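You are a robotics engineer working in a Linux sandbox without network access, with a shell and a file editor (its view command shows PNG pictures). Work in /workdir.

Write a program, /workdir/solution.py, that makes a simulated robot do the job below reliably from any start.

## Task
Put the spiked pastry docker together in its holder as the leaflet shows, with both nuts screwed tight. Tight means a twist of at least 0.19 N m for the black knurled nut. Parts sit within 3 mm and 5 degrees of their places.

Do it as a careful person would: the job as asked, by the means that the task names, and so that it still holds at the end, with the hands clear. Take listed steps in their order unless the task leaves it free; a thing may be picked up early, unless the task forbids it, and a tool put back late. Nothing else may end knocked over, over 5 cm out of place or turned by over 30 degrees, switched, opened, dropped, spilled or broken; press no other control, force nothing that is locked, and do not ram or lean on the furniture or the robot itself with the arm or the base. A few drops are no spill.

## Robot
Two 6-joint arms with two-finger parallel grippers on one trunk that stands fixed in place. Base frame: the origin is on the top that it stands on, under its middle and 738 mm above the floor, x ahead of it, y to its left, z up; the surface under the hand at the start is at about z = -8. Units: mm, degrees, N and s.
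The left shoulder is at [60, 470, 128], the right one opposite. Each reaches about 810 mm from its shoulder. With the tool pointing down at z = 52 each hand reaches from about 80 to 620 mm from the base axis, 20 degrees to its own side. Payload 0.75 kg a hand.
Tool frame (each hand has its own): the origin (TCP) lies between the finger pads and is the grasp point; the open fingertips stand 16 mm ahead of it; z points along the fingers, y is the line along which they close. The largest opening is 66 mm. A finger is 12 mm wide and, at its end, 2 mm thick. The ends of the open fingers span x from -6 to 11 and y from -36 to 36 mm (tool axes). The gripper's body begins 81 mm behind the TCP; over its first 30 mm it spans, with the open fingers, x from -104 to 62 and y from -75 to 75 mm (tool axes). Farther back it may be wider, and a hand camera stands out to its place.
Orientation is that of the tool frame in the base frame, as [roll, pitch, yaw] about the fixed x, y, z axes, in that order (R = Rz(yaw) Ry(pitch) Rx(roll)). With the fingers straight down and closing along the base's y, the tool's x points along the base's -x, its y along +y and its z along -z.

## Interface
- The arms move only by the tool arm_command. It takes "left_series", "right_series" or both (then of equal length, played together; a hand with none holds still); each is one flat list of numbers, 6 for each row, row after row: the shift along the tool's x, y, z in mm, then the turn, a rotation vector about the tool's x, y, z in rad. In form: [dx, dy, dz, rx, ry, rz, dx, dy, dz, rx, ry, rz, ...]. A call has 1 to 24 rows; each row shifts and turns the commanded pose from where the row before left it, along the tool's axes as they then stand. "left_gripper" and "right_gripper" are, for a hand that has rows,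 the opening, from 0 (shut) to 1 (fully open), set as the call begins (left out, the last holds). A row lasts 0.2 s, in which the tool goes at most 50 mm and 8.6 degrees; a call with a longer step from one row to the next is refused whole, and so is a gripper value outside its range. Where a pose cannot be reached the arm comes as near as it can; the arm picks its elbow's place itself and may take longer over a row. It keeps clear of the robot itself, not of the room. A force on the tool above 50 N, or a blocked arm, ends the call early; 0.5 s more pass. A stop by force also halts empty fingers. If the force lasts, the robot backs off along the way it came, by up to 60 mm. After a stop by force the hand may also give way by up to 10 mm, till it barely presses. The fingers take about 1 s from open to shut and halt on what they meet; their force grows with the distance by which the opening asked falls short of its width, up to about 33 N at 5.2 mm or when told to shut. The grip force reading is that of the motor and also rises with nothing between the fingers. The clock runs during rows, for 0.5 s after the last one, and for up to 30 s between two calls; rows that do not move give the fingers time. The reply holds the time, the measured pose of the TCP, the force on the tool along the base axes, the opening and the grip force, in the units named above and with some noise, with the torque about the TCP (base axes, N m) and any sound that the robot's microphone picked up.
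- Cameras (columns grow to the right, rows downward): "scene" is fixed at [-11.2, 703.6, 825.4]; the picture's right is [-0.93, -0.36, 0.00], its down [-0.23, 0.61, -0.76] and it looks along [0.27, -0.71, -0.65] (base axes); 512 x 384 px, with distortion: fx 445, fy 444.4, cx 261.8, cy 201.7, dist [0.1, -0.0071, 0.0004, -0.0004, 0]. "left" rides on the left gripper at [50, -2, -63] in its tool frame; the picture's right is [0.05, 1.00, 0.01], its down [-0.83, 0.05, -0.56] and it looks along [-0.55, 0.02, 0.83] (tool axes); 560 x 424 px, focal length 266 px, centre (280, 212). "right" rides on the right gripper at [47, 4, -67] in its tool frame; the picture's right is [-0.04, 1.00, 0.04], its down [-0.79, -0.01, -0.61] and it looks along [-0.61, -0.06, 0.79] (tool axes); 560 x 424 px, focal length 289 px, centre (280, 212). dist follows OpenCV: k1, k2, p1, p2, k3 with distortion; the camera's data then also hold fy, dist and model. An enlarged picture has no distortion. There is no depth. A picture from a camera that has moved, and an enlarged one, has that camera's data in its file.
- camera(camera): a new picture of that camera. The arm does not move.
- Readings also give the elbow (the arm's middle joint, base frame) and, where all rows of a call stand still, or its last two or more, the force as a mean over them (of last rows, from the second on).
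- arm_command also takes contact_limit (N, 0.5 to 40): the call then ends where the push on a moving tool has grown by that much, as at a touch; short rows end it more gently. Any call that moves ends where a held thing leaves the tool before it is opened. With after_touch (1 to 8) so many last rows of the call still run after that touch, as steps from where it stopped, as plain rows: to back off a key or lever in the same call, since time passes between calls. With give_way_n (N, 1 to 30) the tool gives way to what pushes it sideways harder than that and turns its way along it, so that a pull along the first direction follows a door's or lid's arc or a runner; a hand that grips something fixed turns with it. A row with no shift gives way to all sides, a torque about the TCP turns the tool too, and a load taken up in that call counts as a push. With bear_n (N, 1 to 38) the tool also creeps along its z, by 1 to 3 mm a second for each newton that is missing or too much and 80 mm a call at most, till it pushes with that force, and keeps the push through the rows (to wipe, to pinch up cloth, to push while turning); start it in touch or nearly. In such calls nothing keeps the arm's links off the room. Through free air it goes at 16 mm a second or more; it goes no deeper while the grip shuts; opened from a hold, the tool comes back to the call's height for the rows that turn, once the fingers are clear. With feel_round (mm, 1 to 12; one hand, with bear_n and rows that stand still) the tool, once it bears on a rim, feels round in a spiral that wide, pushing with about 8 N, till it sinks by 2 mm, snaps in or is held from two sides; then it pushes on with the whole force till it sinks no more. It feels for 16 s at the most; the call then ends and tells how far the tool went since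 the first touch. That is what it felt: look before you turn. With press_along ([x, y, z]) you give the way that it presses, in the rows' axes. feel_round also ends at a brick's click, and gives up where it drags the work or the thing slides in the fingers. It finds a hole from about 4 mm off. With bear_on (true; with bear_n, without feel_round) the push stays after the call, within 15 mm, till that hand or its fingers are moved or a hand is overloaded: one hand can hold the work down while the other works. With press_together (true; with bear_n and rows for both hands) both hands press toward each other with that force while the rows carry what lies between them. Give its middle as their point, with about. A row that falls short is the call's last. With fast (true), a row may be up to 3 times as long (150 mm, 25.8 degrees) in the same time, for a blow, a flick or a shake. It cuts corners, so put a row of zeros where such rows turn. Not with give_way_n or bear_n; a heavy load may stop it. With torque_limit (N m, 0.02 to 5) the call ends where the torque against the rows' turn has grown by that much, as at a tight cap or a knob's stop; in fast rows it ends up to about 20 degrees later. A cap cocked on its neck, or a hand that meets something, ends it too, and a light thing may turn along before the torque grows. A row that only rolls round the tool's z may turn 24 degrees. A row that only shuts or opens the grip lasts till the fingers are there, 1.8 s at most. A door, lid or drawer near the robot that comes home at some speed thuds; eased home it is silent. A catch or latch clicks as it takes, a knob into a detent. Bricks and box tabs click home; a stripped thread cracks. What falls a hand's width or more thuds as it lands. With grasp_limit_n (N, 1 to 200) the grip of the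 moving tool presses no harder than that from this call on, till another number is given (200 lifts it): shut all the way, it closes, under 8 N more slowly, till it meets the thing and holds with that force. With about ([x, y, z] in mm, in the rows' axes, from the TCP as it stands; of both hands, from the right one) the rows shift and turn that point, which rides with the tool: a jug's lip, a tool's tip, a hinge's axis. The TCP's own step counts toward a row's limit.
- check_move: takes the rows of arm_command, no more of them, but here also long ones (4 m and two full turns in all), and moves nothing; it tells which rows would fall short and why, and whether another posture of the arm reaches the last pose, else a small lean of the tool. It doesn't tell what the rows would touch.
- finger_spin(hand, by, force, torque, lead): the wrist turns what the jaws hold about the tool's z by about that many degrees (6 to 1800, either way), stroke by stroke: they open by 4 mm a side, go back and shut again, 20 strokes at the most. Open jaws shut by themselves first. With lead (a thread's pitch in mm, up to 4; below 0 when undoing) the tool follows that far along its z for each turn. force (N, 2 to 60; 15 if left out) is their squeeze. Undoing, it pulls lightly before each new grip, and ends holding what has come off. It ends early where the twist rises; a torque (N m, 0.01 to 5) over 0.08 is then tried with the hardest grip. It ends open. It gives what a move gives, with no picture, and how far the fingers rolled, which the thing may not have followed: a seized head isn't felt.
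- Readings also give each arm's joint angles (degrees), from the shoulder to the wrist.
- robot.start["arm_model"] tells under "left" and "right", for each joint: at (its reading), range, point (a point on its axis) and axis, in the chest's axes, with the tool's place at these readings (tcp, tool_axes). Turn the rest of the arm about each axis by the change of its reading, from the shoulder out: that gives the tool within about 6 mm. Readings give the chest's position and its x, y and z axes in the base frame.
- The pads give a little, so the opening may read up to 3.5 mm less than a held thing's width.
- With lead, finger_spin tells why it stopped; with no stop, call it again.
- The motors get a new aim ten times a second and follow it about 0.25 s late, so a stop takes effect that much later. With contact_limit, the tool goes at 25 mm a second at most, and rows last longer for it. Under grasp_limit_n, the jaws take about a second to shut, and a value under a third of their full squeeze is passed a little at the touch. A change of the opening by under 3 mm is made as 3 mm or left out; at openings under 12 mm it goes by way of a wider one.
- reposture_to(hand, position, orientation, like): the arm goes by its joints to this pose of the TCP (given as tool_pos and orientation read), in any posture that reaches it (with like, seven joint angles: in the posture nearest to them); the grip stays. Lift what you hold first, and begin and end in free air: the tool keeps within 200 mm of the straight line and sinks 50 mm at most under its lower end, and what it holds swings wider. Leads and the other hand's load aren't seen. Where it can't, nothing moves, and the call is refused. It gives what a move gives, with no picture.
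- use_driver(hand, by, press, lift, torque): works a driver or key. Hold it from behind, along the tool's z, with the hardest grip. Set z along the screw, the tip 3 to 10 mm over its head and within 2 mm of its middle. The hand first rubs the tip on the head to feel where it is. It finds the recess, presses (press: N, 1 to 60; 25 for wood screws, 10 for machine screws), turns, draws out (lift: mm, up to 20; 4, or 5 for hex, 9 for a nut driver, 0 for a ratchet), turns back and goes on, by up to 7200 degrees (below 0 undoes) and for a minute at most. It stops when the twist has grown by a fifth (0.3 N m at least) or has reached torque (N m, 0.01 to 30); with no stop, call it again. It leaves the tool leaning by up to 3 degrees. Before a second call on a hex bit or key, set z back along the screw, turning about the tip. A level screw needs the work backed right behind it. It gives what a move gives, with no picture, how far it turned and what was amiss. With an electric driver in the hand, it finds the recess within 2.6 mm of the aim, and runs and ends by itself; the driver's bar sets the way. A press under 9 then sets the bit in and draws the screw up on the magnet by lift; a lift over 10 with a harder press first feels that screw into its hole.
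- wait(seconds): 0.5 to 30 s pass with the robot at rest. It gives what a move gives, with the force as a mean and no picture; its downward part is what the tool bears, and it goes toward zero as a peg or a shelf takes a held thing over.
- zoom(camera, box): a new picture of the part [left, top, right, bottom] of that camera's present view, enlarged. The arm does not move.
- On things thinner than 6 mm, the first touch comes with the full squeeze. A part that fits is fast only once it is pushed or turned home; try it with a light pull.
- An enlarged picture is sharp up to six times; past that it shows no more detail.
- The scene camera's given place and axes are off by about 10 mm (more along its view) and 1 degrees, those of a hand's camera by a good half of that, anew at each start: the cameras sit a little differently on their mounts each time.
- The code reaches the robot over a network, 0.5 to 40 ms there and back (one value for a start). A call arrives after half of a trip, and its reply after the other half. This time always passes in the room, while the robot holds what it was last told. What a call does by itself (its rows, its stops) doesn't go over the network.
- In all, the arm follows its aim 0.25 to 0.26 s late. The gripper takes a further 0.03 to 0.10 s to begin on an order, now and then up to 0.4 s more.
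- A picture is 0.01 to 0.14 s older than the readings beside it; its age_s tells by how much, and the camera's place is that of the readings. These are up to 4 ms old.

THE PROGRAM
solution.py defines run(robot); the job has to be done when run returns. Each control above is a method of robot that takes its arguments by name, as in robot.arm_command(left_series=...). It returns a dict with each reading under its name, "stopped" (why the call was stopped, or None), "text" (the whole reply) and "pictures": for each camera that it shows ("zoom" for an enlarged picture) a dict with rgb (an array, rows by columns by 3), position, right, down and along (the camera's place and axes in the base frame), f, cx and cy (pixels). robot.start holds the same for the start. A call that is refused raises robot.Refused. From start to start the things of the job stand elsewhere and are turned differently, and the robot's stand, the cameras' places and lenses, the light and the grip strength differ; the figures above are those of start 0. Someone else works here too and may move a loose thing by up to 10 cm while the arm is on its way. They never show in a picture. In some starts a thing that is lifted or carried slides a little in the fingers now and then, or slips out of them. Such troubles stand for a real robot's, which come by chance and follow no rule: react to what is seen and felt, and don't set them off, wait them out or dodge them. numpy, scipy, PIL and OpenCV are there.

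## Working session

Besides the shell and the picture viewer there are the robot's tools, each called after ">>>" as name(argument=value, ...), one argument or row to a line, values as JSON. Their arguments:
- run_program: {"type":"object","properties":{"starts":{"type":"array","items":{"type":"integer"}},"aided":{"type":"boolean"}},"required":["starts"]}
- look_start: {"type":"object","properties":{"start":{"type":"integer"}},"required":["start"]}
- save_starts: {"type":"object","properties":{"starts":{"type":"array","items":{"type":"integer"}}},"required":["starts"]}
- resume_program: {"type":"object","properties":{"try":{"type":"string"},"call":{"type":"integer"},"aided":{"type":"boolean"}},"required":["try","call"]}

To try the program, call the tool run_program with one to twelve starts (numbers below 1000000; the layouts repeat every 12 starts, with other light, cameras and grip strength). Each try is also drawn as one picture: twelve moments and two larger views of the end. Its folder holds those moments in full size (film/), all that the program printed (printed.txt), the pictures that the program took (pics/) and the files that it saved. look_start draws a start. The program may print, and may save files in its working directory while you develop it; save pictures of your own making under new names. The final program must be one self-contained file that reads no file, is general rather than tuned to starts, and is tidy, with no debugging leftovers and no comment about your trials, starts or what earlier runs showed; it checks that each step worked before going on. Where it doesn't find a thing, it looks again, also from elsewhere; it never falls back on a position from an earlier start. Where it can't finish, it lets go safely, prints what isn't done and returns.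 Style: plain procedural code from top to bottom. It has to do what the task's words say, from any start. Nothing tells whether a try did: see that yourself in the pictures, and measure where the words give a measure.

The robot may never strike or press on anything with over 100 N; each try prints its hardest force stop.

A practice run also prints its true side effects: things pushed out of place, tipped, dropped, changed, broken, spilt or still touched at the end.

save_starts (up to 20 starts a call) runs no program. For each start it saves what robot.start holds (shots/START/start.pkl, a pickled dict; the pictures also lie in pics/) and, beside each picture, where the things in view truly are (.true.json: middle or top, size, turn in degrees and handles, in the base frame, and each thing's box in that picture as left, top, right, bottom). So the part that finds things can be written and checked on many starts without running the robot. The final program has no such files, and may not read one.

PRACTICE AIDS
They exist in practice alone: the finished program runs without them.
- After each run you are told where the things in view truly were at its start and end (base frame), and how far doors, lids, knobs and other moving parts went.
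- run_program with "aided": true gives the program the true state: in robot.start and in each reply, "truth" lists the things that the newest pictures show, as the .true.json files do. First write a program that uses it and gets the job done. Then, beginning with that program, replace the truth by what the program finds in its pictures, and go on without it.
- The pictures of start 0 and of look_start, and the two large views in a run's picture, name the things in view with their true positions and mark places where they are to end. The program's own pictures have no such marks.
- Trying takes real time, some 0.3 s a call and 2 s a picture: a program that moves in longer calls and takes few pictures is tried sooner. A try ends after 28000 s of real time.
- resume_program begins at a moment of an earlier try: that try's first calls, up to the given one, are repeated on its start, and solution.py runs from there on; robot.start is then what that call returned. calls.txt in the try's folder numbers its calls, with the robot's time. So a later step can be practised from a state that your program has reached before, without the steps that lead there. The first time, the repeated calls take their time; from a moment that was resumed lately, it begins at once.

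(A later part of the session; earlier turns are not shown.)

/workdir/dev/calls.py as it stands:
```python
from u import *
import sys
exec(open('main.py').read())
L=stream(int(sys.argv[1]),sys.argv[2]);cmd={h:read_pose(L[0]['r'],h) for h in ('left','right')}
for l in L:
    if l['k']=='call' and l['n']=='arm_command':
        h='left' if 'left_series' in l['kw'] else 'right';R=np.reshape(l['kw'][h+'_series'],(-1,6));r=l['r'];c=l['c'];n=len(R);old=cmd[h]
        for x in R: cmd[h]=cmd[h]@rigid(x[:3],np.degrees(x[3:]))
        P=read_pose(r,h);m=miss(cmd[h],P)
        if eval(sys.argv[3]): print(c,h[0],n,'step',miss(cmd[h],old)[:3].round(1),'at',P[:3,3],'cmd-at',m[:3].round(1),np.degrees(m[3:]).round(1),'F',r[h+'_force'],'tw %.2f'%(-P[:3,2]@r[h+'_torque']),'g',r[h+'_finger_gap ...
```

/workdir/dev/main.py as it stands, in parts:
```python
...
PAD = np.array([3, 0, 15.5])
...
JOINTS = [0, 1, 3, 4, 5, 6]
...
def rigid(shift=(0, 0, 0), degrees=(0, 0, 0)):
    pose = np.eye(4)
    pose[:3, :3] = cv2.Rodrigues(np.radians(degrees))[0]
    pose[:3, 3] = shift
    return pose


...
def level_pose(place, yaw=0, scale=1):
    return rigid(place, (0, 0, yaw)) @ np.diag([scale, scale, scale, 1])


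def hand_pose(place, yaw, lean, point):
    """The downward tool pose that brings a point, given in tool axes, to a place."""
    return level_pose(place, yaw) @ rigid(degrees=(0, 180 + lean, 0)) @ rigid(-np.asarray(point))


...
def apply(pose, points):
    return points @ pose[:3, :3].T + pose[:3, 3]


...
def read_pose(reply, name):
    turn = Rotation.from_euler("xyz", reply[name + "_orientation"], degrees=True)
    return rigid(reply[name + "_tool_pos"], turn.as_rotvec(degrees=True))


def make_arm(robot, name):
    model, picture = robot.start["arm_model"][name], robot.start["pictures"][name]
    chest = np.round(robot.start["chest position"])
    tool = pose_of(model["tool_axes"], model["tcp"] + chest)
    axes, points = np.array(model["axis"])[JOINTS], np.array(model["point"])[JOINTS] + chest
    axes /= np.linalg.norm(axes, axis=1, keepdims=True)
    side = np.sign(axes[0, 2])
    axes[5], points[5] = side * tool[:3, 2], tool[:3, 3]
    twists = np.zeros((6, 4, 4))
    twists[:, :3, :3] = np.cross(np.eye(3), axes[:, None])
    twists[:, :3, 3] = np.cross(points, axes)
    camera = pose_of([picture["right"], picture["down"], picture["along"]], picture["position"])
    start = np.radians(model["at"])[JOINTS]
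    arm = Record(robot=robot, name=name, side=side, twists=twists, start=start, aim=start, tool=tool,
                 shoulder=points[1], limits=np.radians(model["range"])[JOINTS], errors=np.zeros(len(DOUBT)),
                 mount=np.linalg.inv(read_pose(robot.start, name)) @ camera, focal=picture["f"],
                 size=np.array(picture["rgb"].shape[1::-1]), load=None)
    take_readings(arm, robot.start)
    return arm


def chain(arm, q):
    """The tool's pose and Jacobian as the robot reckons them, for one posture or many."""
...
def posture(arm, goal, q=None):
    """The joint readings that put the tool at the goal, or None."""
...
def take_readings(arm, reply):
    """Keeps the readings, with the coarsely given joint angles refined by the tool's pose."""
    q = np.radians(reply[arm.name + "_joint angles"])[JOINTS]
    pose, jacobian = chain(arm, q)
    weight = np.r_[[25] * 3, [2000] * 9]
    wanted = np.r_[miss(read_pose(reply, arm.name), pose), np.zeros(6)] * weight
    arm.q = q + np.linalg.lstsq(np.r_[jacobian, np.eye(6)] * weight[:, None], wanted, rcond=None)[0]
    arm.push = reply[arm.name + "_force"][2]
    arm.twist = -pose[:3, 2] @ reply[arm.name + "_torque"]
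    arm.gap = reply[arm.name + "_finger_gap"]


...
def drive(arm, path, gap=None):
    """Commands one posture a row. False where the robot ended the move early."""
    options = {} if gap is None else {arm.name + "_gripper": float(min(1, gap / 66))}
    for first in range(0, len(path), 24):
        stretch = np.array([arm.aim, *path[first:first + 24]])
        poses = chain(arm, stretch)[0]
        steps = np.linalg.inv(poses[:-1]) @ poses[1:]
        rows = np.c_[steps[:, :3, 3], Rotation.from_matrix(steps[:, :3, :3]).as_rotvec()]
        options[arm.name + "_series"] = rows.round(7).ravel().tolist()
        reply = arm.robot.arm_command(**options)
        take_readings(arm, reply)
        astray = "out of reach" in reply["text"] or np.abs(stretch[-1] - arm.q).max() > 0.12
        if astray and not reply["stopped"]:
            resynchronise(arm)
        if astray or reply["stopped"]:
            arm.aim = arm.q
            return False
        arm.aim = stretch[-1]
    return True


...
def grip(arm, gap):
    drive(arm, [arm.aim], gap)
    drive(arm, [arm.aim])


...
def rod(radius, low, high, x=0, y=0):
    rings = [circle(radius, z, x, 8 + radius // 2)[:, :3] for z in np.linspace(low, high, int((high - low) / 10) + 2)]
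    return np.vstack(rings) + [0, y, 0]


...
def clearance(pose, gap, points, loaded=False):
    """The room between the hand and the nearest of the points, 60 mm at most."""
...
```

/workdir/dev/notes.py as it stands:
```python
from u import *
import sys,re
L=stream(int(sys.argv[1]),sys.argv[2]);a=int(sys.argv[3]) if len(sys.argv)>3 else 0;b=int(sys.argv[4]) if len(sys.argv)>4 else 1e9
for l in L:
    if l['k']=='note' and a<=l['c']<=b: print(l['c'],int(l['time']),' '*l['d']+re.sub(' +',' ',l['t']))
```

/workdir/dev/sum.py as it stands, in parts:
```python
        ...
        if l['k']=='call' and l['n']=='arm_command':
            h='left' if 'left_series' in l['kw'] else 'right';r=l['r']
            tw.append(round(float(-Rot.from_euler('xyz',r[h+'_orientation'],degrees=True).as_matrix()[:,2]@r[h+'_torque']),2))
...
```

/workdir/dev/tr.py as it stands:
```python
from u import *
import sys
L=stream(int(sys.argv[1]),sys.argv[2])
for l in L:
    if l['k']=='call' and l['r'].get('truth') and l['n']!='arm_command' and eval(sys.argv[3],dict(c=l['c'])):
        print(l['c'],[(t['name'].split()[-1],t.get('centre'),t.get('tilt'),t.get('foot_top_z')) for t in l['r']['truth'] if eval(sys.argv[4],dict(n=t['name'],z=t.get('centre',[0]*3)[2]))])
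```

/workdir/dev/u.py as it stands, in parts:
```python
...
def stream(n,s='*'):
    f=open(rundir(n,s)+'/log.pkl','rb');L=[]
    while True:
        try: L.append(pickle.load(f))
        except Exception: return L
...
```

```bash
cd /workdir/dev && python calls.py 22 39 "h=='right' and n>9" | awk 'NR%3==0' | sed 's/step.*\] at/at/;s/ F .*//' | cut -c1-100 | head -30;  python calls.py 22 39 "486<=c<=503" | cut -c1-150
```

```text
106 r 10 at [ 239.1 -159.4  346.5] cmd-at [-1.1  0.5  0.8] [ 0.5  0.1 -0.2]
155 r 14 at [329.9 -73.5 236.5] cmd-at [-3.4 -3.5  6.7] [ 0.7 -0.8  0.1]
195 r 24 at [287.  -24.5 125.6] cmd-at [-3.4 -0.8  6.2] [ 0.9  0.  -0. ]
203 r 18 at [393.6 -31.2  69.4] cmd-at [ 0.8 -3.1  7.6] [ 0.8 -0.3 -0.1]
211 r 22 at [ 207.7 -201.2   76. ] cmd-at [-2.9 -0.5 -5.2] [-0.3  0.6  0.3]
218 r 24 at [ 291.  -477.8  294.3] cmd-at [ 1.4 -1.4  4.6] [-0.8 -0.4 -0.8]
243 r 11 at [ 305.4 -136.4  174.9] cmd-at [ 1.3 -3.3  5.6] [ 0.5 -0.4  0. ]
249 r 24 at [398.5 -32.7  74.1] cmd-at [-2.5  1.2 12. ] [ 1.2 -0.9  0.2]
314 r 12 at [ 205.5 -198.2   71.6] cmd-at [-3.9 -2.7 -3.9] [-0.7  0.7 -0.2]
379 r 10 at [305.3 -76.8 173.1] cmd-at [-4.4 -1.7  6.6] [ 0.7 -0.2  0.7]
398 r 24 at [310.1 -63.  165.5] cmd-at [ 0.3 -5.8  7.2] [ 0.7 -0.2 -0.8]
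450 r 12 at [267.4  42.1  63.8] cmd-at [-3.1 -2.   3.1] [ 0.7  0.3 -0.1]
518 r 10 at [306.1 -76.7 171.7] cmd-at [-4.7 -1.5  8. ] [ 0.7 -0.6  0.7]
557 r 24 at [130.1  -0.7 196.2] cmd-at [-0.7 -3.2  5.5] [ 0.9  0.3 -0.6]
615 r 13 at [ 383.2 -158.4   75.6] cmd-at [-3.9 -4.6 -5.4] [-0.6  0.3 -0.4]
664 r 24 at [ 345.6 -100.3  183.6] cmd-at [-0.2 -1.9 -3.9] [-0.1  0.1 -0.2]
723 r 15 at [328.3 -84.9 166.6] cmd-at [-4.2 -3.1  3.4] [ 0.4 -0.2 -0. ]
780 r 16 at [ 323.3 -113.3  174.3] cmd-at [ 0.3 -1.8 -3.7] [-0.   0.1 -0.9]
820 r 17 at [ 339.2 -438.8   72.2] cmd-at [-7.8 -5.5 -4.3] [-1.1  0.2 -0.5]
870 r 12 at [306.  -98.5 179. ] cmd-at [-4.7 -4.9  0.7] [ 0.5 -0.1 -0.8]
878 r 18 at [350.4 -82.3 227.5] cmd-at [-6.1 -0.4 -4.5] [-0.2  0.   0.5]
890 r 10 at [ 240.8 -156.2  349.6] cmd-at [-2.8 -2.7 -2.3] [-0.3  0.1 -0.7]
905 r 14 at [329.8 -70.8 237.7] cmd-at [-3.3 -6.2  5.5] [ 0.4 -0.6 -0.1]
918 r 16 at [ 297.9 -507.9  302.9] cmd-at [-7.6 -2.9  1. ] [-1.4 -0.2 -0.8]
486 r 1 step [-0.2  0.2 -5. ] at [323.5 -91.9 133.9] cmd-at [-1.9 -3.4 -0.6] [-0.1  0.   0.1] F [2.5, 3.9, 1.1] tw -0.03 g 18.9 
487 r 1 step [ 0.4 -0.3 -5. ] at [323.2 -91.9 132.2] cmd-at [-1.2 -3.7 -3.9] [-0.3 -0.1 -0.1] F [1.2, 1.8, 2.5] tw -0.05 g 18.9 
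488 r 1 step [ 0.8 -0.3 -3.9] at [324.9 -93.3 130.2] cmd-at [-2.1 -2.6 -5.8] [-0.7  0.2 -0.2] F [0.7, 0.5, 2.8] tw 0.06 g 18.9 
489 r 1 step [-0.6  0.6 -5. ] at [325.7 -92.8 126.4] cmd-at [-3.5 -2.5 -7. ] [-0.4  0.4 -0.3] F [0.8, -0.1, 4.5] tw 0.04 g 18.9 
490 r 1 step [-1.1  0.3 -4.9] at [326.  -91.8 126.4] cmd-at [ -4.9  -3.2 -11.9] [-0.7  0.8 -0.4] F [2.2, 1.3, 12.4] tw 0.02 g 18.9 
491 r 1 step [ 1.1 -0.3  4.9] at [326.  -92.  126.4] cmd-at [-3.8 -3.3 -7. ] [-0.8  0.6 -0.3] F [-0.2, -0.8, 6.7] tw 0.01 g 18.9 
492 r 1 step [-0.  0. 10.] at [323.9 -94.7 127.4] cmd-at [-1.7 -0.5  2. ] [-0.  -0.  -0.3] F [-3.2, -4.5, -1.2] tw 0.01 g 18.9 
493 r 1 step [ 1.2  1.9 -4. ] at [324.5 -93.6 126.5] cmd-at [-1.1  0.3 -1.1] [-0.2 -0.1 -0.4] F [-4.9, -6.7, -0.2] tw -0.00 g 18.9 
494 r 1 step [ 0.6  0.9 -5. ] at [325.4 -92.7 125.7] cmd-at [-1.4  0.3 -5.3] [-0.1 -0.  -0.5] F [-3.0, -3.7, 4.1] tw 0.04 g 18.5 
495 r 1 step [-0.   0.2 -5. ] at [326.1 -91.5 125.6] cmd-at [ -2.1  -0.6 -10.2] [-0.4  0.2 -0.1] F [-0.5, -2.1, 13.5] tw 0.02 g 18.5 
496 r 1 step [-0.5 -0.7 -5. ] at [326.4 -91.2 125.7] cmd-at [ -2.9  -1.6 -15.2] [-1.1  0.7  0. ] F [-1.0, -1.1, 15.3] tw -0.02 g 18.5 
497 r 1 step [-1.3 -2.4 18.9] at [323.6 -94.9 127.9] cmd-at [-1.4 -0.3  1.5] [ 0.1 -0.  -0.2] F [-3.1, -4.6, -1.8] tw -0.09 g 18.5 
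498 r 1 step [-0.  0. 10.] at [323.2 -95.8 134.6] cmd-at [-1.   0.6  4.8] [ 0.6 -0.3 -0.1] F [-0.6, -1.3, -3.4] tw 0.01 g 18.5 
499 r 1 step [-0.3  2.9 -4. ] at [324.4 -93.7 136.5] cmd-at [-2.5  1.4 -1.1] [ 0.4 -0.3 -0.1] F [-3.2, -5.8, -1.4] tw 0.06 g 18.5 
500 r 1 step [-1.1  1.  -5. ] at [325.3 -90.3 136.1] cmd-at [-4.6 -1.  -5.6] [-0.2  0.4  0.1] F [0.4, 0.5, 2.9] tw 0.07 g 18.5 
501 r 1 step [-2.  -1.6 -3.9] at [324.  -90.5 131.8] cmd-at [-5.3 -2.4 -5.2] [-0.7  0.4  0.2] F [0.2, 0.6, 2.5] tw -0.01 g 18.5 
502 r 1 step [-0.9 -1.3 -5. ] at [322.9 -91.8 126.7] cmd-at [-5.  -2.4 -5.1] [-0.6  0.3  0.3] F [0.1, 0.8, 1.8] tw 0.00 g 18.5 
503 r 1 step [-0.1 -0.4 -5. ] at [322.9 -92.9 122.8] cmd-at [-5.1 -1.8 -6.2] [-0.5  0.4  0.3] F [1.0, 0.3, 2.4] tw 0.01 g 18.5 
```

```bash
cd /workdir/dev && python notes.py 22 37 527 612 | cut -c1-150; python tr.py 22 37 "540<c<614" "z>85 and ('spacer' in n)";  python calls.py 22 37 "546<=c<=552 or 570<=c<=593" | cut -c1-150
```

```text
527 519   < inspect <301.5 -59.7 91.2 y-97 t0.9 s1.068>
527 519  < mount None
527 519  > mount spacer 0 96
527 519   > pick right spacer<186.8 -456.0 10.0 y3 t0.0 s1.068> 12
529 528     travel left True <288.7 509.3 307.3 y-169 t3.8 s1.000> [-11. -25. 101. 1. 99. -2.]
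531 533    travel right False <194.2 -448.6 107.7 y-132 t10.9 s1.000> [ 15. -32. 145. -3. 77. -28.]
531 533   < pick False
531 533   > pick right spacer<186.8 -456.0 10.0 y3 t0.0 s1.068> 24
532 536    travel right True <196.4 -456.0 66.9 y-177 t24.0 s1.000> [ 3. -13. 143. 3. 75. 3.]
537 539    lower True [ 0.37 0.07 -0.09] push 2.1
537 539    settle True [ 0.37 0.07 -2.09] push 2.1
543 543    lower True [ 0.87 -0.15 0.49] push 2.7
546 546   < pick True
546 546   > thread right <300.9 -60.3 102.2 y-97 t0.0 s1.068>
548 553    travel right True <299.7 -57.4 176.4 y-82 t23.6 s1.000> [ 64. 41. 41. -12. 118. -35.]
549 553    load True <6.2 0.3 6.7 y179 t29.0 s1.068> at <300.5 -65.7 172.7 y99 t11.3 s1.068> gap 22.3
551 555    lower False [ 3.91 5.18 -1.79] push 1.7
552 555    load True <6.4 0.3 6.6 y179 t31.0 s1.068> at <297.3 -65.5 160.5 y98 t4.5 s1.068> gap 22.3
554 558    travel right True <296.9 -54.4 175.1 y-47 t31.9 s1.000> [ 68. 45. 37. -22. 121. -67.]
555 558    load True <6.6 -0.2 6.8 y178 t35.5 s1.068> at <302.2 -61.9 172.6 y128 t9.9 s1.068> gap 22.3
562 563    lower True [-0.17 -0.83 1.43] push 1.8
569 568    settle True [-0.3 0.04 1.02] push -1.4
574 572    lower True [ 0.29 0.27 -0.51] push 1.0
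581 577    lower False [ 1.71 1.25 -30.98] push -0.7
587 582    lower False [ 0.72 -0.87 -35.08] push -2.2
593 586    lower False [ 0.17 1.22 -31.27] push -2.0
599 590    lower False [ -0.62 0.21 -30.9 ] push 0.1
605 595    lower False [ 0.36 0.26 -31.24] push -1.4
607 596    load True <6.6 -0.3 6.6 y178 t36.2 s1.068> at <299.7 -62.0 140.9 y129 t3.3 s1.068> gap 22.3
610 598   < thread True
610 598   > inspect right spacer 0 96
611 603    travel right True <276.2 -67.3 182.9 y-156 t1.3 s1.000> [61. 21. 72. 2. 90. 40.]
549 [('spacer', [300.0, -65.0, 159.0], 1, [153.0, 164.0])]
551 [('spacer', [296.0, -65.0, 147.0], 6, [140.0, 154.0])]
552 [('spacer', [296.0, -65.0, 147.0], 6, [140.0, 154.0])]
555 [('spacer', [301.0, -63.0, 159.0], 12, [151.0, 167.0])]
607 [('spacer', [300.0, -63.0, 127.0], 11, [118.0, 135.0])]
612 [('spacer', [300.0, -60.0, 88.0], 0, [83.0, 93.0])]
546 r 4 step [-0.2  1.7 49.8] at [ 187.4 -451.    56. ] cmd-at [  0.6  -3.6 -36. ] [-1.  -0.8 -0.7] F [-1.0, -1.0, -4.5] tw 0.10 g 22.3 
547 r 24 step [128.4 367.8 116.5] at [314.  -85.  177.3] cmd-at [  2.3  -1.8 -40.8] [-0.3 -0.1 -0.3] F [-6.1, -11.1, -4.7] tw -0.05 g 22.3 
548 r 2 step [-14.6  23.4  -8.8] at [299.5 -62.5 169. ] cmd-at [  2.2  -0.9 -41.3] [-0.1  0.1 -0.5] F [-6.4, -12.7, -3.2] tw -0.08 g 22.3 
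550 r 2 step [-0.9 -0.4 -7.8] at [297.3 -61.9 162.6] cmd-at [  3.5  -1.9 -42.7] [-1.   2.4 -0.3] F [-6.9, -13.6, -3.8] tw -0.10 g 22.3 
570 r 1 step [-0.3  0.1 -2.1] at [295.3 -59.7 149.8] cmd-at [  1.9  -0.7 -27.2] [ 0.9  1.8 -0.1] F [2.5, 4.7, -0.6] tw -0.08 g 22.3 
571 r 1 step [-0.2  0.2 -2.1] at [295.3 -59.6 149.1] cmd-at [  1.7  -0.5 -28.7] [ 0.8  1.8 -0.2] F [2.2, 3.5, -1.1] tw -0.03 g 22.3 
572 r 1 step [-0.2  0.1 -2.1] at [294.9 -58.2 148. ] cmd-at [  1.9  -1.8 -29.7] [ 0.4  1.6 -0.4] F [3.8, 9.3, 1.3] tw 0.08 g 22.3 
573 r 1 step [ 0.1 -0.9 -1.5] at [294.9 -59.6 144.1] cmd-at [  2.   -1.3 -27.2] [ 0.7  1.4 -0.5] F [3.5, 10.0, 1.4] tw 0.11 g 22.3 
574 r 1 step [ 0.1  0.1 -2. ] at [294.8 -59.8 141.3] cmd-at [  2.2  -1.  -26.4] [ 0.6  1.5 -0.1] F [3.6, 8.4, 1.0] tw 0.07 g 22.3 
575 r 1 step [ 0.1  0.2 -5. ] at [295.7 -59.4 138.9] cmd-at [  1.3  -1.2 -29.1] [ 0.4  1.8 -0.2] F [3.5, 7.4, 1.0] tw 0.08 g 22.3 
576 r 1 step [-0.6 -0.1 -5. ] at [294.8 -59.9 134.1] cmd-at [  1.6  -0.8 -29.3] [ 0.5  1.7 -0.2] F [3.8, 8.4, 2.5] tw 0.05 g 22.3 
577 r 1 step [-0.   0.2 -5. ] at [295.1 -58.9 131.4] cmd-at [  1.3  -1.6 -31.6] [ 0.3  1.8 -0.3] F [2.0, 5.4, 1.4] tw 0.08 g 22.3 
578 r 1 step [-0.2 -0.6 -4.7] at [294.9 -59.9 125.5] cmd-at [  1.3  -1.2 -30.4] [ 0.2  1.6 -0.4] F [2.7, 6.4, 1.6] tw 0.06 g 22.3 
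579 r 1 step [-0.1  0.1 -5. ] at [294.9 -60.  125.3] cmd-at [  1.2  -1.  -35.2] [ 0.2  1.8 -0.5] F [3.2, 10.0, 6.4] tw 0.11 g 22.3 
580 r 1 step [-0.1  0.1 -5. ] at [295.  -60.  125.2] cmd-at [  1.   -1.  -40.2] [ 0.   2.2 -0.6] F [2.8, 7.8, 11.3] tw 0.11 g 22.3 
581 r 1 step [ 0.2 -0.2 10. ] at [293.3 -61.1 125.1] cmd-at [  2.9  -0.  -30. ] [ 0.3  2.1 -0.2] F [-2.3, -5.5, -0.7] tw -0.08 g 22.3 
582 r 1 step [ 0.4  0.2 10. ] at [292.3 -61.1 133.8] cmd-at [  4.3   0.2 -28.8] [0.6 1.8 0.1] F [-2.6, -7.8, -2.4] tw -0.02 g 22.3 
583 r 1 step [ 3.1  1.1 -4.2] at [293.2 -59.4 134.1] cmd-at [  6.5  -0.4 -33.2] [ 0.1  2.  -0.3] F [-4.0, -10.6, -2.7] tw -0.03 g 22.3 
584 r 1 step [ 2.4 -0.3 -4.1] at [294.7 -58.5 129.5] cmd-at [  7.4  -1.7 -32.8] [-0.   2.  -0.6] F [-4.7, -10.2, -2.1] tw -0.09 g 22.3 
585 r 1 step [ 1.  -0.8 -4.1] at [296.6 -57.  127.7] cmd-at [  6.5  -4.  -35.1] [-0.3  1.7 -0.9] F [0.7, 1.4, 2.1] tw 0.10 g 22.3 
586 r 1 step [-0.3 -2.2 -4. ] at [296.6 -58.3 125.1] cmd-at [  6.2  -4.9 -36.5] [-0.3  2.  -0.8] F [-0.2, 7.6, 7.3] tw 0.09 g 22.3 
587 r 1 step [-0.8  3.1  8.1] at [295.7 -58.8 129.3] cmd-at [  6.4  -1.4 -32.6] [ 0.4  1.9 -0.4] F [-3.7, -10.3, -2.2] tw -0.12 g 22.3 
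588 r 1 step [ 0.4  0.2 10. ] at [295.2 -58.7 135.4] cmd-at [  7.3  -1.2 -28.7] [ 0.6  1.6 -0.4] F [-3.0, -8.6, -2.5] tw -0.08 g 22.3 
589 r 1 step [-1.1 -0.5 -4.9] at [295.8 -57.9 133.5] cmd-at [  5.6  -2.5 -31.7] [ 0.2  2.  -0.9] F [0.3, 1.7, 0.5] tw 0.09 g 22.3 
590 r 1 step [-1.7 -1.3 -3.9] at [295.  -59.1 128.8] cmd-at [  4.7  -2.7 -31. ] [ 0.4  2.  -0.6] F [1.8, 7.2, 1.7] tw 0.08 g 22.3 
591 r 1 step [-1.  -0.4 -5. ] at [294.8 -59.8 125.2] cmd-at [  3.9  -2.4 -32.4] [ 0.3  2.1 -0.5] F [1.8, 6.1, 2.7] tw -0.04 g 22.3 
592 r 1 step [-0.9  0.1 -5.2] at [294.9 -59.8 125.2] cmd-at [  2.9  -2.3 -37.6] [ 0.1  2.5 -0.6] F [3.1, 9.7, 9.3] tw 0.07 g 22.3 
593 r 1 step [ 0.9 -0.1  5.2] at [293.6 -60.9 125.6] cmd-at [  5.1  -1.3 -32.8] [ 0.6  1.9 -0.6] F [-3.3, -8.2, -2.0] tw -0.13 g 22.3 
```

```bash
cd /workdir/dev && cat > t13.py <<'E'
from u import *
exec(open('main.py').read())
ok=[];bad=[]
for run,s in [(21,4),(21,6),(21,7),(22,36),(22,37),(22,38),(22,39)]:
    L=stream(run,s)
    for l in L:
        if l['k']=='call' and l['n']=='arm_command':
            h='left' if 'left_series' in l['kw'] else 'right';r=l['r'];P=read_pose(r,h);sh=np.array([60,470*(1 if h=='left' else -1),0])
            f=lambda p:(lambda d:(round(np.hypot(d[0],d[1])),round(d[2])))(apply(P,np.array(p))-sh)
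            row=(s,l['c'],np.round(r[h+'_joint angles'])[JOINTS].astype(int).tolist(),'tcp',f([0,0,0]),'body',f([0,0,-100]),'wrist',f([0,0,-200]),'motor',f([-104,0,-110]),'cam',f([62,0,-90]))
            if 'body' in r['text']: bad.append(row)
            elif row[6][0]<190 or row[10][0]<130: ok.append(row)
print(L[0]['r']['arm_model']['right']['range'],L[0]['r']['arm_model']['right']['point'])
def thin(R):
    o=[]
    for r in R:
        if all(np.abs(np.subtract(r[2][1:],x[2][1:])).max()>8 for x in o): o.append(r)
    return o
for r in thin(bad): print('BAD',*r)
for r in thin(sorted(ok,key=lambda r:r[6][0])): print('ok',*r)
E
python t13.py
```

```text
[[-175.0, 175.0], [-104.0, 70.0], [0.0, 0.0], [2.0, 178.0], [-175.0, 175.0], [-105.0, 126.0], [-175.0, 175.0]] [[60.0, -470.0, -48.0], [60.0, -470.0, 0.0], [60.0, -470.0, 0.0], [123.3, -394.6, 289.6], [248.7, -245.3, 334.3], [311.4, -170.7, 356.7], [310.0, -172.1, 252.0]]
BAD 36 639 [54, -34, 148, -1, 67, -78] tcp (154, 89) body (155, 189) wrist (155, 289) motor (203, 197) cam (155, 180)
BAD 37 530 [15, -32, 145, -3, 77, -28] tcp (132, 100) body (150, 198) wrist (168, 296) motor (246, 189) cam (101, 200)
BAD 38 348 [34, -35, 148, -2, 67, -43] tcp (151, 88) body (152, 188) wrist (153, 288) motor (238, 195) cam (117, 179)
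ok 38 293 [77, -47, 131, -2, 97, 36] tcp (117, 210) body (118, 309) wrist (120, 409) motor (212, 320) cam (76, 299)
ok 36 648 [54, -38, 144, 0, 76, -76] tcp (144, 119) body (147, 219) wrist (151, 318) motor (200, 228) cam (145, 209)
ok 36 645 [54, -34, 150, 0, 64, -76] tcp (147, 75) body (149, 175) wrist (151, 275) motor (201, 185) cam (147, 166)
ok 36 201 [54, -33, 150, 0, 64, -132] tcp (152, 79) body (153, 179) wrist (154, 279) motor (113, 189) cam (200, 168)
ok 36 200 [54, -37, 142, 0, 76, -131] tcp (152, 124) body (154, 224) wrist (156, 324) motor (115, 235) cam (200, 214)
ok 37 183 [8, -21, 146, 2, 70, -4] tcp (144, 64) body (170, 161) wrist (196, 258) motor (273, 144) cam (107, 167)
ok 6 642 [24, -28, 149, 3, 59, -4] tcp (173, 70) body (171, 170) wrist (169, 270) motor (275, 182) cam (109, 158)
ok 37 182 [19, -28, 138, 2, 82, -25] tcp (150, 122) body (172, 220) wrist (195, 317) motor (271, 210) cam (117, 222)
ok 38 310 [91, -26, 148, -1, 60, 30] tcp (168, 62) body (172, 162) wrist (176, 262) motor (268, 169) cam (121, 153)
ok 37 546 [3, -12, 144, 3, 75, 3] tcp (129, 56) body (173, 145) wrist (218, 234) motor (270, 107) cam (114, 164)
ok 6 637 [23, -22, 153, 3, 46, -4] tcp (179, 32) body (174, 131) wrist (170, 231) motor (278, 146) cam (113, 119)
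ok 37 544 [3, -4, 147, 4, 62, 3] tcp (134, 11) body (176, 101) wrist (219, 191) motor (274, 65) cam (117, 119)
ok 38 195 [17, -30, 131, 8, 92, -143] tcp (156, 168) body (176, 265) wrist (198, 361) motor (124, 301) cam (222, 239)
ok 38 304 [91, -20, 152, -1, 49, 30] tcp (174, 30) body (176, 130) wrist (178, 230) motor (272, 139) cam (125, 121)
ok 38 196 [17, -22, 144, 8, 70, -147] tcp (157, 75) body (177, 171) wrist (199, 268) motor (123, 208) cam (223, 146)
ok 36 478 [22, -23, 148, 0, 57, 8] tcp (174, 55) body (178, 155) wrist (181, 255) motor (281, 161) cam (117, 147)
ok 36 193 [22, -25, 146, 0, 60, 84] tcp (181, 71) body (182, 171) wrist (183, 271) motor (218, 181) cam (187, 161)
ok 36 473 [22, -16, 152, 0, 46, 9] tcp (181, 19) body (182, 119) wrist (184, 219) motor (285, 128) cam (121, 110)
ok 4 638 [42, -24, 146, 2, 61, 58] tcp (179, 68) body (183, 168) wrist (188, 267) motor (252, 172) cam (162, 161)
ok 4 634 [42, -16, 150, 2, 48, 59] tcp (184, 26) body (187, 126) wrist (191, 226) motor (255, 133) cam (166, 119)
ok 38 204 [62, -24, 145, -2, 60, -147] tcp (189, 73) body (190, 173) wrist (192, 273) motor (115, 182) cam (246, 163)
ok 36 191 [29, -21, 144, 3, 42, 166] tcp (248, 71) body (223, 168) wrist (198, 265) motor (123, 152) cam (285, 174)
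```

```bash
cd /workdir/dev && cat main.py > ../solution.py && cat >> ../solution.py <<'E'
def run(robot):
    import re
    arm=make_arm(robot,'right')
    S=read_pose(robot.start,'right')
    def ok(P):
        Q=rigid((100,0,0))@P
        st=[np.linalg.inv(S)@Q,np.linalg.inv(Q)@P]
        rows=np.array([np.r_[s[:3,3],Rotation.from_matrix(s[:3,:3]).as_rotvec()] for s in st])
        r=robot.check_move(right_series=rows.ravel().tolist())
        return 'body' not in r['text'] and 'short' not in r['text'],r['text']
    print(ok(hand_pose((60+250,-470,10),0,0,PAD))[1]);print(ok(hand_pose((60+120,-470,10),0,0,PAD))[1])
    for z in (-5,15,60):
      for yaw,lean in ((0,0),(90,0),(150,0),(0,12),(0,24),(0,36),(72,24),(72,36),(90,24)):
        a,b=70,200
        for _ in range(6):
            m=(a+b)/2
            if ok(hand_pose((60+m,-470,z),yaw,lean,PAD))[0]: b=m
            else: a=m
        P=hand_pose((60+b,-470,z),yaw,lean,PAD)
        f=lambda p:(lambda d:(round(np.hypot(d[0],d[1])),round(d[2])))(apply(P,np.array(p))-[60,-470,0])
        print(z,yaw,lean,round(b),[f([0,0,-k]) for k in (50,100,150,200)])
E
```

```text
(no output)
```

>>> run_program(
  starts=[36],
  aided=true,
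)

```text
start 36: the program ran to its end; ended at 1 s after 164 calls; force stops 0; side effects: none; picture: runs/023_start36/film.png
truly, at the start (base frame, mm): spiked wheel middle [225.0, -403.0, 0.0], turned 76.0 degrees; blue spacer middle [336.0, -254.0, -3.0], turned -163.0 degrees; spiked wheel middle [99.0, -237.0, 0.0], turned 112.0 degrees; blue spacer middle [207.0, 19.0, -3.0], turned 54.0 degrees; spiked wheel middle [364.0, -15.0, 0.0], turned 102.0 degrees; blue spacer middle [431.0, 96.0, -3.0], turned 160.0 degrees; spiked wheel middle [283.0, -336.0, 0.0], turned -93.0 degrees; side arm middle [147.0, -348.0, 12.0], turned 127.0 degrees; black knurled nut middle [393.0, -312.0, -1.0], turned -46.0 degrees; black knurled nut middle [114.0, -84.0, -1.0], turned -104.0 degrees; chestnut paste roll middle [413.0, 432.0, 14.0], turned -34.0 degrees; paste board middle [413.0, 432.0, -5.0], turned -34.0 degrees; clear barrel middle [335.0, 373.0, 17.0], turned -63.0 degrees; red seal ring middle [315.0, 455.0, -5.0]; docker frame middle [288.0, -195.0, 60.0], turned -92.0 degrees; piston middle [422.0, 327.0, 33.0], turned -104.0 degrees
truly, at the end (base frame, mm): spiked wheel middle [225.0, -403.0, 0.0], turned 76.0 degrees; blue spacer middle [336.0, -254.0, -3.0], turned -163.0 degrees; spiked wheel middle [99.0, -237.0, 0.0], turned 112.0 degrees; blue spacer middle [207.0, 19.0, -3.0], turned 54.0 degrees; spiked wheel middle [364.0, -15.0, 0.0], turned 102.0 degrees; blue spacer middle [431.0, 96.0, -3.0], turned 160.0 degrees; spiked wheel middle [283.0, -336.0, 0.0], turned -93.0 degrees; side arm middle [147.0, -348.0, 12.0], turned 127.0 degrees; black knurled nut middle [393.0, -312.0, -1.0], turned -46.0 degrees;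 black knurled nut middle [114.0, -84.0, -1.0], turned -104.0 degrees; chestnut paste roll middle [413.0, 432.0, 14.0], turned -34.0 degrees; paste board middle [413.0, 432.0, -5.0], turned -34.0 degrees; clear barrel middle [335.0, 373.0, 17.0], turned -63.0 degrees; red seal ring middle [315.0, 455.0, -5.0]; docker frame middle [288.0, -195.0, 60.0], turned -92.0 degrees; piston middle [422.0, 327.0, 33.0], turned -104.0 degrees
every row is in reach
right hand would fall short: row 2 (row 2: the arm would meet the robot's body; short by 12.0 mm and 0.0 degrees; no clear posture reaches the last pose from here; it does with the tool turned by [0.0, 15.0, 0.0] degrees about the base axes)
-5 0 0 155 [(158, 60), (158, 110), (158, 160), (158, 210)]
-5 90 0 178 [(178, 60), (178, 110), (178, 160), (178, 210)]
-5 150 0 163 [(161, 60), (161, 110), (161, 160), (161, 210)]
-5 0 12 117 [(133, 58), (144, 107), (154, 156), (164, 205)]
-5 0 24 102 [(132, 54), (152, 99), (173, 145), (193, 191)]
-5 0 36 92 [(133, 46), (163, 87), (192, 127), (221, 168)]
-5 72 24 163 [(175, 54), (185, 99), (197, 145), (210, 191)]
-5 72 36 155 [(172, 46), (189, 87), (209, 127), (231, 168)]
-5 90 24 178 [(180, 54), (184, 99), (191, 145), (199, 191)]
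15 0 0 129 [(132, 80), (132, 130), (132, 180), (132, 230)]
15 90 0 165 [(165, 80), (165, 130), (165, 180), (165, 230)]
15 150 0 163 [(161, 80), (161, 130), (161, 180), (161, 230)]
15 0 12 117 [(133, 78), (144, 127), (154, 176), (164, 225)]
15 0 24 107 [(136, 74), (156, 119), (177, 165), (197, 211)]
15 0 36 102 [(143, 66), (173, 107), (202, 147), (232, 188)]
15 72 24 161 [(173, 74), (183, 119), (195, 165), (208, 211)]
15 72 36 155 [(172, 66), (189, 107), (209, 147), (231, 188)]
15 90 24 163 [(166, 74), (171, 119), (178, 165), (187, 211)]
60 0 0 117 [(120, 126), (120, 176), (120, 226), (120, 276)]
60 90 0 149 [(149, 126), (149, 176), (149, 226), (149, 276)]
60 150 0 141 [(139, 126), (139, 176), (139, 226), (139, 276)]
60 0 12 113 [(129, 123), (140, 172), (150, 221), (160, 270)]
60 0 24 113 [(142, 119), (162, 164), (183, 210), (203, 256)]
60 0 36 113 [(154, 111), (183, 152), (212, 192), (242, 233)]
60 72 24 147 [(159, 119), (169, 164), (182, 210), (195, 256)]
60 72 36 143 [(161, 111), (178, 152), (198, 192), (220, 233)]
60 90 24 151 [(154, 119), (159, 164), (167, 210), (176, 256)]
```

```bash
cd /workdir/dev && cat main.py > ../solution.py && cat >> ../solution.py <<'E'
def run(robot):
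    arm=make_arm(robot,'right')
    def ok(P):
        q=posture(arm,P)
        if q is None: return False
        poses=chain(arm,np.linspace(arm.aim,q,9))[0];st=np.linalg.inv(poses[:-1])@poses[1:]
        rows=np.array([np.r_[s[:3,3],Rotation.from_matrix(s[:3,:3]).as_rotvec()] for s in st])
        r=robot.check_move(right_series=rows.ravel().tolist())
        return 'short' not in r['text']
    print({k:v for k,v in robot.check_move(right_series=[0,0,1,0,0,0]).items()},{k:v for k,v in robot.check_move(right_series=[-900,0,1,0,0,0]).items()})
    u=np.array([87,122,0])/149.8
    def margin(yaw,shift,lean,side):
        a,b=-64,32
        for _ in range(6):
            m=(a+b)/2
            P=level_pose(np.array([147,-348,10])+m*u,yaw)@rigid((shift,0,0),(side,0,0))@rigid(degrees=(0,180+lean,0))@rigid(-PAD)
            if ok(P): b=m
            else: a=m
        return -b
    print('open',margin(127,0,0,0),margin(127,0,24,0))
    grip(arm,40)
    for yaw,sg in ((127,1),(-53,-1)):
      for shift in (0,25):
        for side in (0,10,20):
            print(yaw,shift,side,[margin(yaw,sg*shift,sg*lean,sg*side) for lean in (0,12,24,36)])
E
```

```text
(no output)
```

>>> run_program(
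  starts=[36],
  aided=true,
)

```text
start 36: the program ran to its end; ended at 5 s after 304 calls; force stops 0; side effects: none; picture: runs/024_start36/film.png
truly, at the start (base frame, mm): spiked wheel middle [225.0, -403.0, 0.0], turned 76.0 degrees; blue spacer middle [336.0, -254.0, -3.0], turned -163.0 degrees; spiked wheel middle [99.0, -237.0, 0.0], turned 112.0 degrees; blue spacer middle [207.0, 19.0, -3.0], turned 54.0 degrees; spiked wheel middle [364.0, -15.0, 0.0], turned 102.0 degrees; blue spacer middle [431.0, 96.0, -3.0], turned 160.0 degrees; spiked wheel middle [283.0, -336.0, 0.0], turned -93.0 degrees; side arm middle [147.0, -348.0, 12.0], turned 127.0 degrees; black knurled nut middle [393.0, -312.0, -1.0], turned -46.0 degrees; black knurled nut middle [114.0, -84.0, -1.0], turned -104.0 degrees; chestnut paste roll middle [413.0, 432.0, 14.0], turned -34.0 degrees; paste board middle [413.0, 432.0, -5.0], turned -34.0 degrees; clear barrel middle [335.0, 373.0, 17.0], turned -63.0 degrees; red seal ring middle [315.0, 455.0, -5.0]; docker frame middle [288.0, -195.0, 60.0], turned -92.0 degrees; piston middle [422.0, 327.0, 33.0], turned -104.0 degrees
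truly, at the end (base frame, mm): spiked wheel middle [225.0, -403.0, 0.0], turned 76.0 degrees; blue spacer middle [336.0, -254.0, -3.0], turned -163.0 degrees; spiked wheel middle [99.0, -237.0, 0.0], turned 112.0 degrees; blue spacer middle [207.0, 19.0, -3.0], turned 54.0 degrees; spiked wheel middle [364.0, -15.0, 0.0], turned 102.0 degrees; blue spacer middle [431.0, 96.0, -3.0], turned 160.0 degrees; spiked wheel middle [283.0, -336.0, 0.0], turned -93.0 degrees; side arm middle [147.0, -348.0, 12.0], turned 127.0 degrees; black knurled nut middle [393.0, -312.0, -1.0], turned -46.0 degrees; black knurled nut middle [114.0, -84.0, -1.0], turned -104.0 degrees; chestnut paste roll middle [413.0, 432.0, 14.0], turned -34.0 degrees; paste board middle [413.0, 432.0, -5.0], turned -34.0 degrees; clear barrel middle [335.0, 373.0, 17.0], turned -63.0 degrees; red seal ring middle [315.0, 455.0, -5.0]; docker frame middle [288.0, -195.0, 60.0], turned -92.0 degrees; piston middle [422.0, 327.0, 33.0], turned -104.0 degrees
0], 'size': [21.0, 21.0, 9.0], 'yaw': -163.0, 'tilt': 0, 'foot_top_z': [-8.0, 2.0]}, {'name': 'spiked wheel', 'centre': [99.0, -237.0, 0.0], 'size': [47.0, 47.0, 15.0], 'yaw': 112.0, 'tilt': 0, 'foot_top_z': [-8.0, 7.0]}, {'name': 'blue spacer', 'centre': [207.0, 19.0, -3.0], 'size': [21.0, 21.0, 9.0], 'yaw': 54.0, 'tilt': 0, 'foot_top_z': [-8.0, 2.0]}, {'name': 'spiked wheel', 'centre': [364.0, -15.0, 0.0], 'size': [47.0, 47.0, 15.0], 'yaw': 102.0, 'tilt': 0, 'foot_top_z': [-8.0, 7.0]}, {'name': 'blue spacer', 'centre': [431.0, 96.0, -3.0], 'size': [21.0, 21.0, 9.0], 'yaw': 160.0, 'tilt': 0, 'foot_top_z': [-8.0, 2.0]}, {'name': 'spiked wheel', 'centre': [283.0, -336.0, 0.0], 'size': [47.0, 47.0, 15.0], 'yaw': -93.0, 'tilt': 0, 'foot_top_z': [-8.0,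 7.0]}, {'name': 'side arm', 'centre': [147.0, -348.0, 12.0], 'size': [81.0, 24.0, 7.0], 'yaw': 127.0, 'tilt': 0, 'foot_top_z': [8.0, 15.0]}, {'name': 'black knurled nut', 'centre': [393.0, -312.0, -1.0], 'size': [24.0, 24.0, 13.0], 'yaw': -46.0, 'tilt': 0, 'foot_top_z': [-8.0, 6.0]}, {'name': 'black knurled nut', 'centre': [114.0, -84.0, -1.0], 'size': [24.0, 24.0, 13.0], 'yaw': -104.0, 'tilt': 0, 'foot_top_z': [-8.0, 6.0]}, {'name': 'chestnut paste roll', 'centre': [413.0, 432.0, 14.0], 'size': [36.0, 36.0, 34.0], 'yaw': -34.0, 'tilt': 0, 'foot_top_z': [-3.0, 31.0]}, {'name': 'paste board', 'centre': [413.0, 432.0, -5.0], 'size': [53.0, 53.0, 4.0], 'yaw': -34.0, 'tilt': 0, 'foot_top_z': [-8.0, -3.0]}, {'name': 'clear barrel', 'centre': [335.0, 373.0, 17.0], 'size': [49.0, 49.0, 50.0], 'yaw': -63.0, 'tilt': 0, 'foot_top_z': [-8.0, 42.0]}, {'name': 'red seal ring', 'centre': [315.0, 455.0, -5.0], 'corners': [[342.0, 451.0, -7.0], [326.0, 481.0, -2.0], [289.0, 464.0, -7.0], [308.0, 429.0, -2.0]], 'top_z': -2.0}, {'name': 'docker frame', 'centre': [288.0, -195.0, 60.0], 'size': [186.0, 24.0, 117.0], 'yaw': -92.0, 'tilt': 0, 'foot_top_z': [1.0, 119.0]}, {'name': 'piston', 'centre': [422.0, 327.0, 33.0], 'size': [37.0, 37.0, 81.0], 'yaw': -104.0, 'tilt': 0, 'foot_top_z': [-8.0, 73.0]}], 'pictures': {}}
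open -24.5 -8.0
127 0 0 [-14.0, -6.5, 2.5, 13.0]
127 0 10 [-2.0, 5.5, 13.0, 19.0]
127 0 20 [10.0, 16.0, 20.5, 23.5]
127 25 0 [-0.5, 11.5, 25.0, 31.0]
127 25 10 [10.0, 23.5, 37.0, 40.0]
127 25 20 [22.0, 34.0, 38.5, 43.0]
-53 0 0 [-14.0, -8.0, -0.5, 10.0]
-53 0 10 [-2.0, 2.5, 10.0, 19.0]
-53 0 20 [7.0, 13.0, 19.0, 23.5]
-53 25 0 [-5.0, 7.0, 23.5, 29.5]
-53 25 10 [7.0, 17.5, 29.5, 40.0]
-53 25 20 [17.5, 26.5, 37.0, 41.5]
```

```bash
cd /workdir/dev && cat > t14.py <<'E'
from u import *
exec(open('main.py').read())
D=[(-5,0,0,155),(-5,90,0,178),(-5,150,0,163),(-5,0,12,117),(-5,0,24,102),(-5,72,24,163),(-5,90,24,178),(15,0,0,129),(15,90,0,165),(15,150,0,163),(15,0,12,117),(15,0,24,107),(15,72,24,161),(15,90,24,163),(60,0,0,117),(60,90,0,149),(60,150,0,141),(60,0,12,113),(60,0,24,113),(60,72,24,147),(60,90,24,151)]
P=[(hand_pose((r,0,z+8),y,l,PAD),66) for z,y,l,r in D]
u=np.array([87,122,0])/149.8
for y,sh,l,m in [(127,0,0,-14),(127,0,12,-6.5),(127,0,24,2.5),(127,25,0,-.5),(127,25,12,11.5),(127,25,24,25),(-53,0,0,-14),(-53,0,-24,-.5),(-53,-25,-12,7),(-53,-25,-24,23.5)]:
    P.append((level_pose(np.array([87,122,18])-m*u,y)@rigid((sh,0,0))@rigid(degrees=(0,180+l,0))@rigid(-PAD),40))
for R in [[(80,10,100),(60,100,170)],[(110,10,40)],[(100,10,60)],[(70,60,100)],[(50,100,170)],[(110,10,60),(70,60,100),(50,100,170)]]:
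    pts=np.vstack([rod(*r) for r in R]);print(R);print(' '.join('%2d'%clearance(p,g,pts)+' |'*(i%7==6) for i,(p,g) in enumerate(P)))
E
python t14.py
```

```text
[(80, 10, 100), (60, 100, 170)]
15 23  0  0  0 25 25 |  0 15  0  0  1 23 14 |  0 13  9 10 25 13 15 | 10 12 13  8 12 13  8 | 14 12 11
[(110, 10, 40)]
23 11  8  2  0  1 10 | 11  8 13  3  0  5  1 | 27 27 28 28 28 24 24 |  9  6  3  6  4  0  7 |  4  6  0
[(100, 10, 60)]
 3 18 12  8  1  7 18 | 14  9 14 11  4  7  6 | 16 11 19 13 15 12 12 | 12 10  6  7  5  0 12 |  5  7  0
[(70, 60, 100)]
25 33 14  4  5 35 35 |  1 23 34  4  9 33 23 | 28 23 25 38 40 23 24 | 18 20 22 17 20 22 17 | 22 20 21
[(50, 100, 170)]
45 53 10 27 29 56 54 | 19 40 10 24 29 54 40 |  8 24  9 20 35 39 28 | 34 35 41 30 34 43 33 | 40 38 39
[(110, 10, 60), (70, 60, 100), (50, 100, 170)]
 3  8  2  1  0  0  8 |  1  0  8  2  0  1  0 |  8  7  9  8 10  5  5 |  4  2  0  3  0  0  3 |  0  0  0
```

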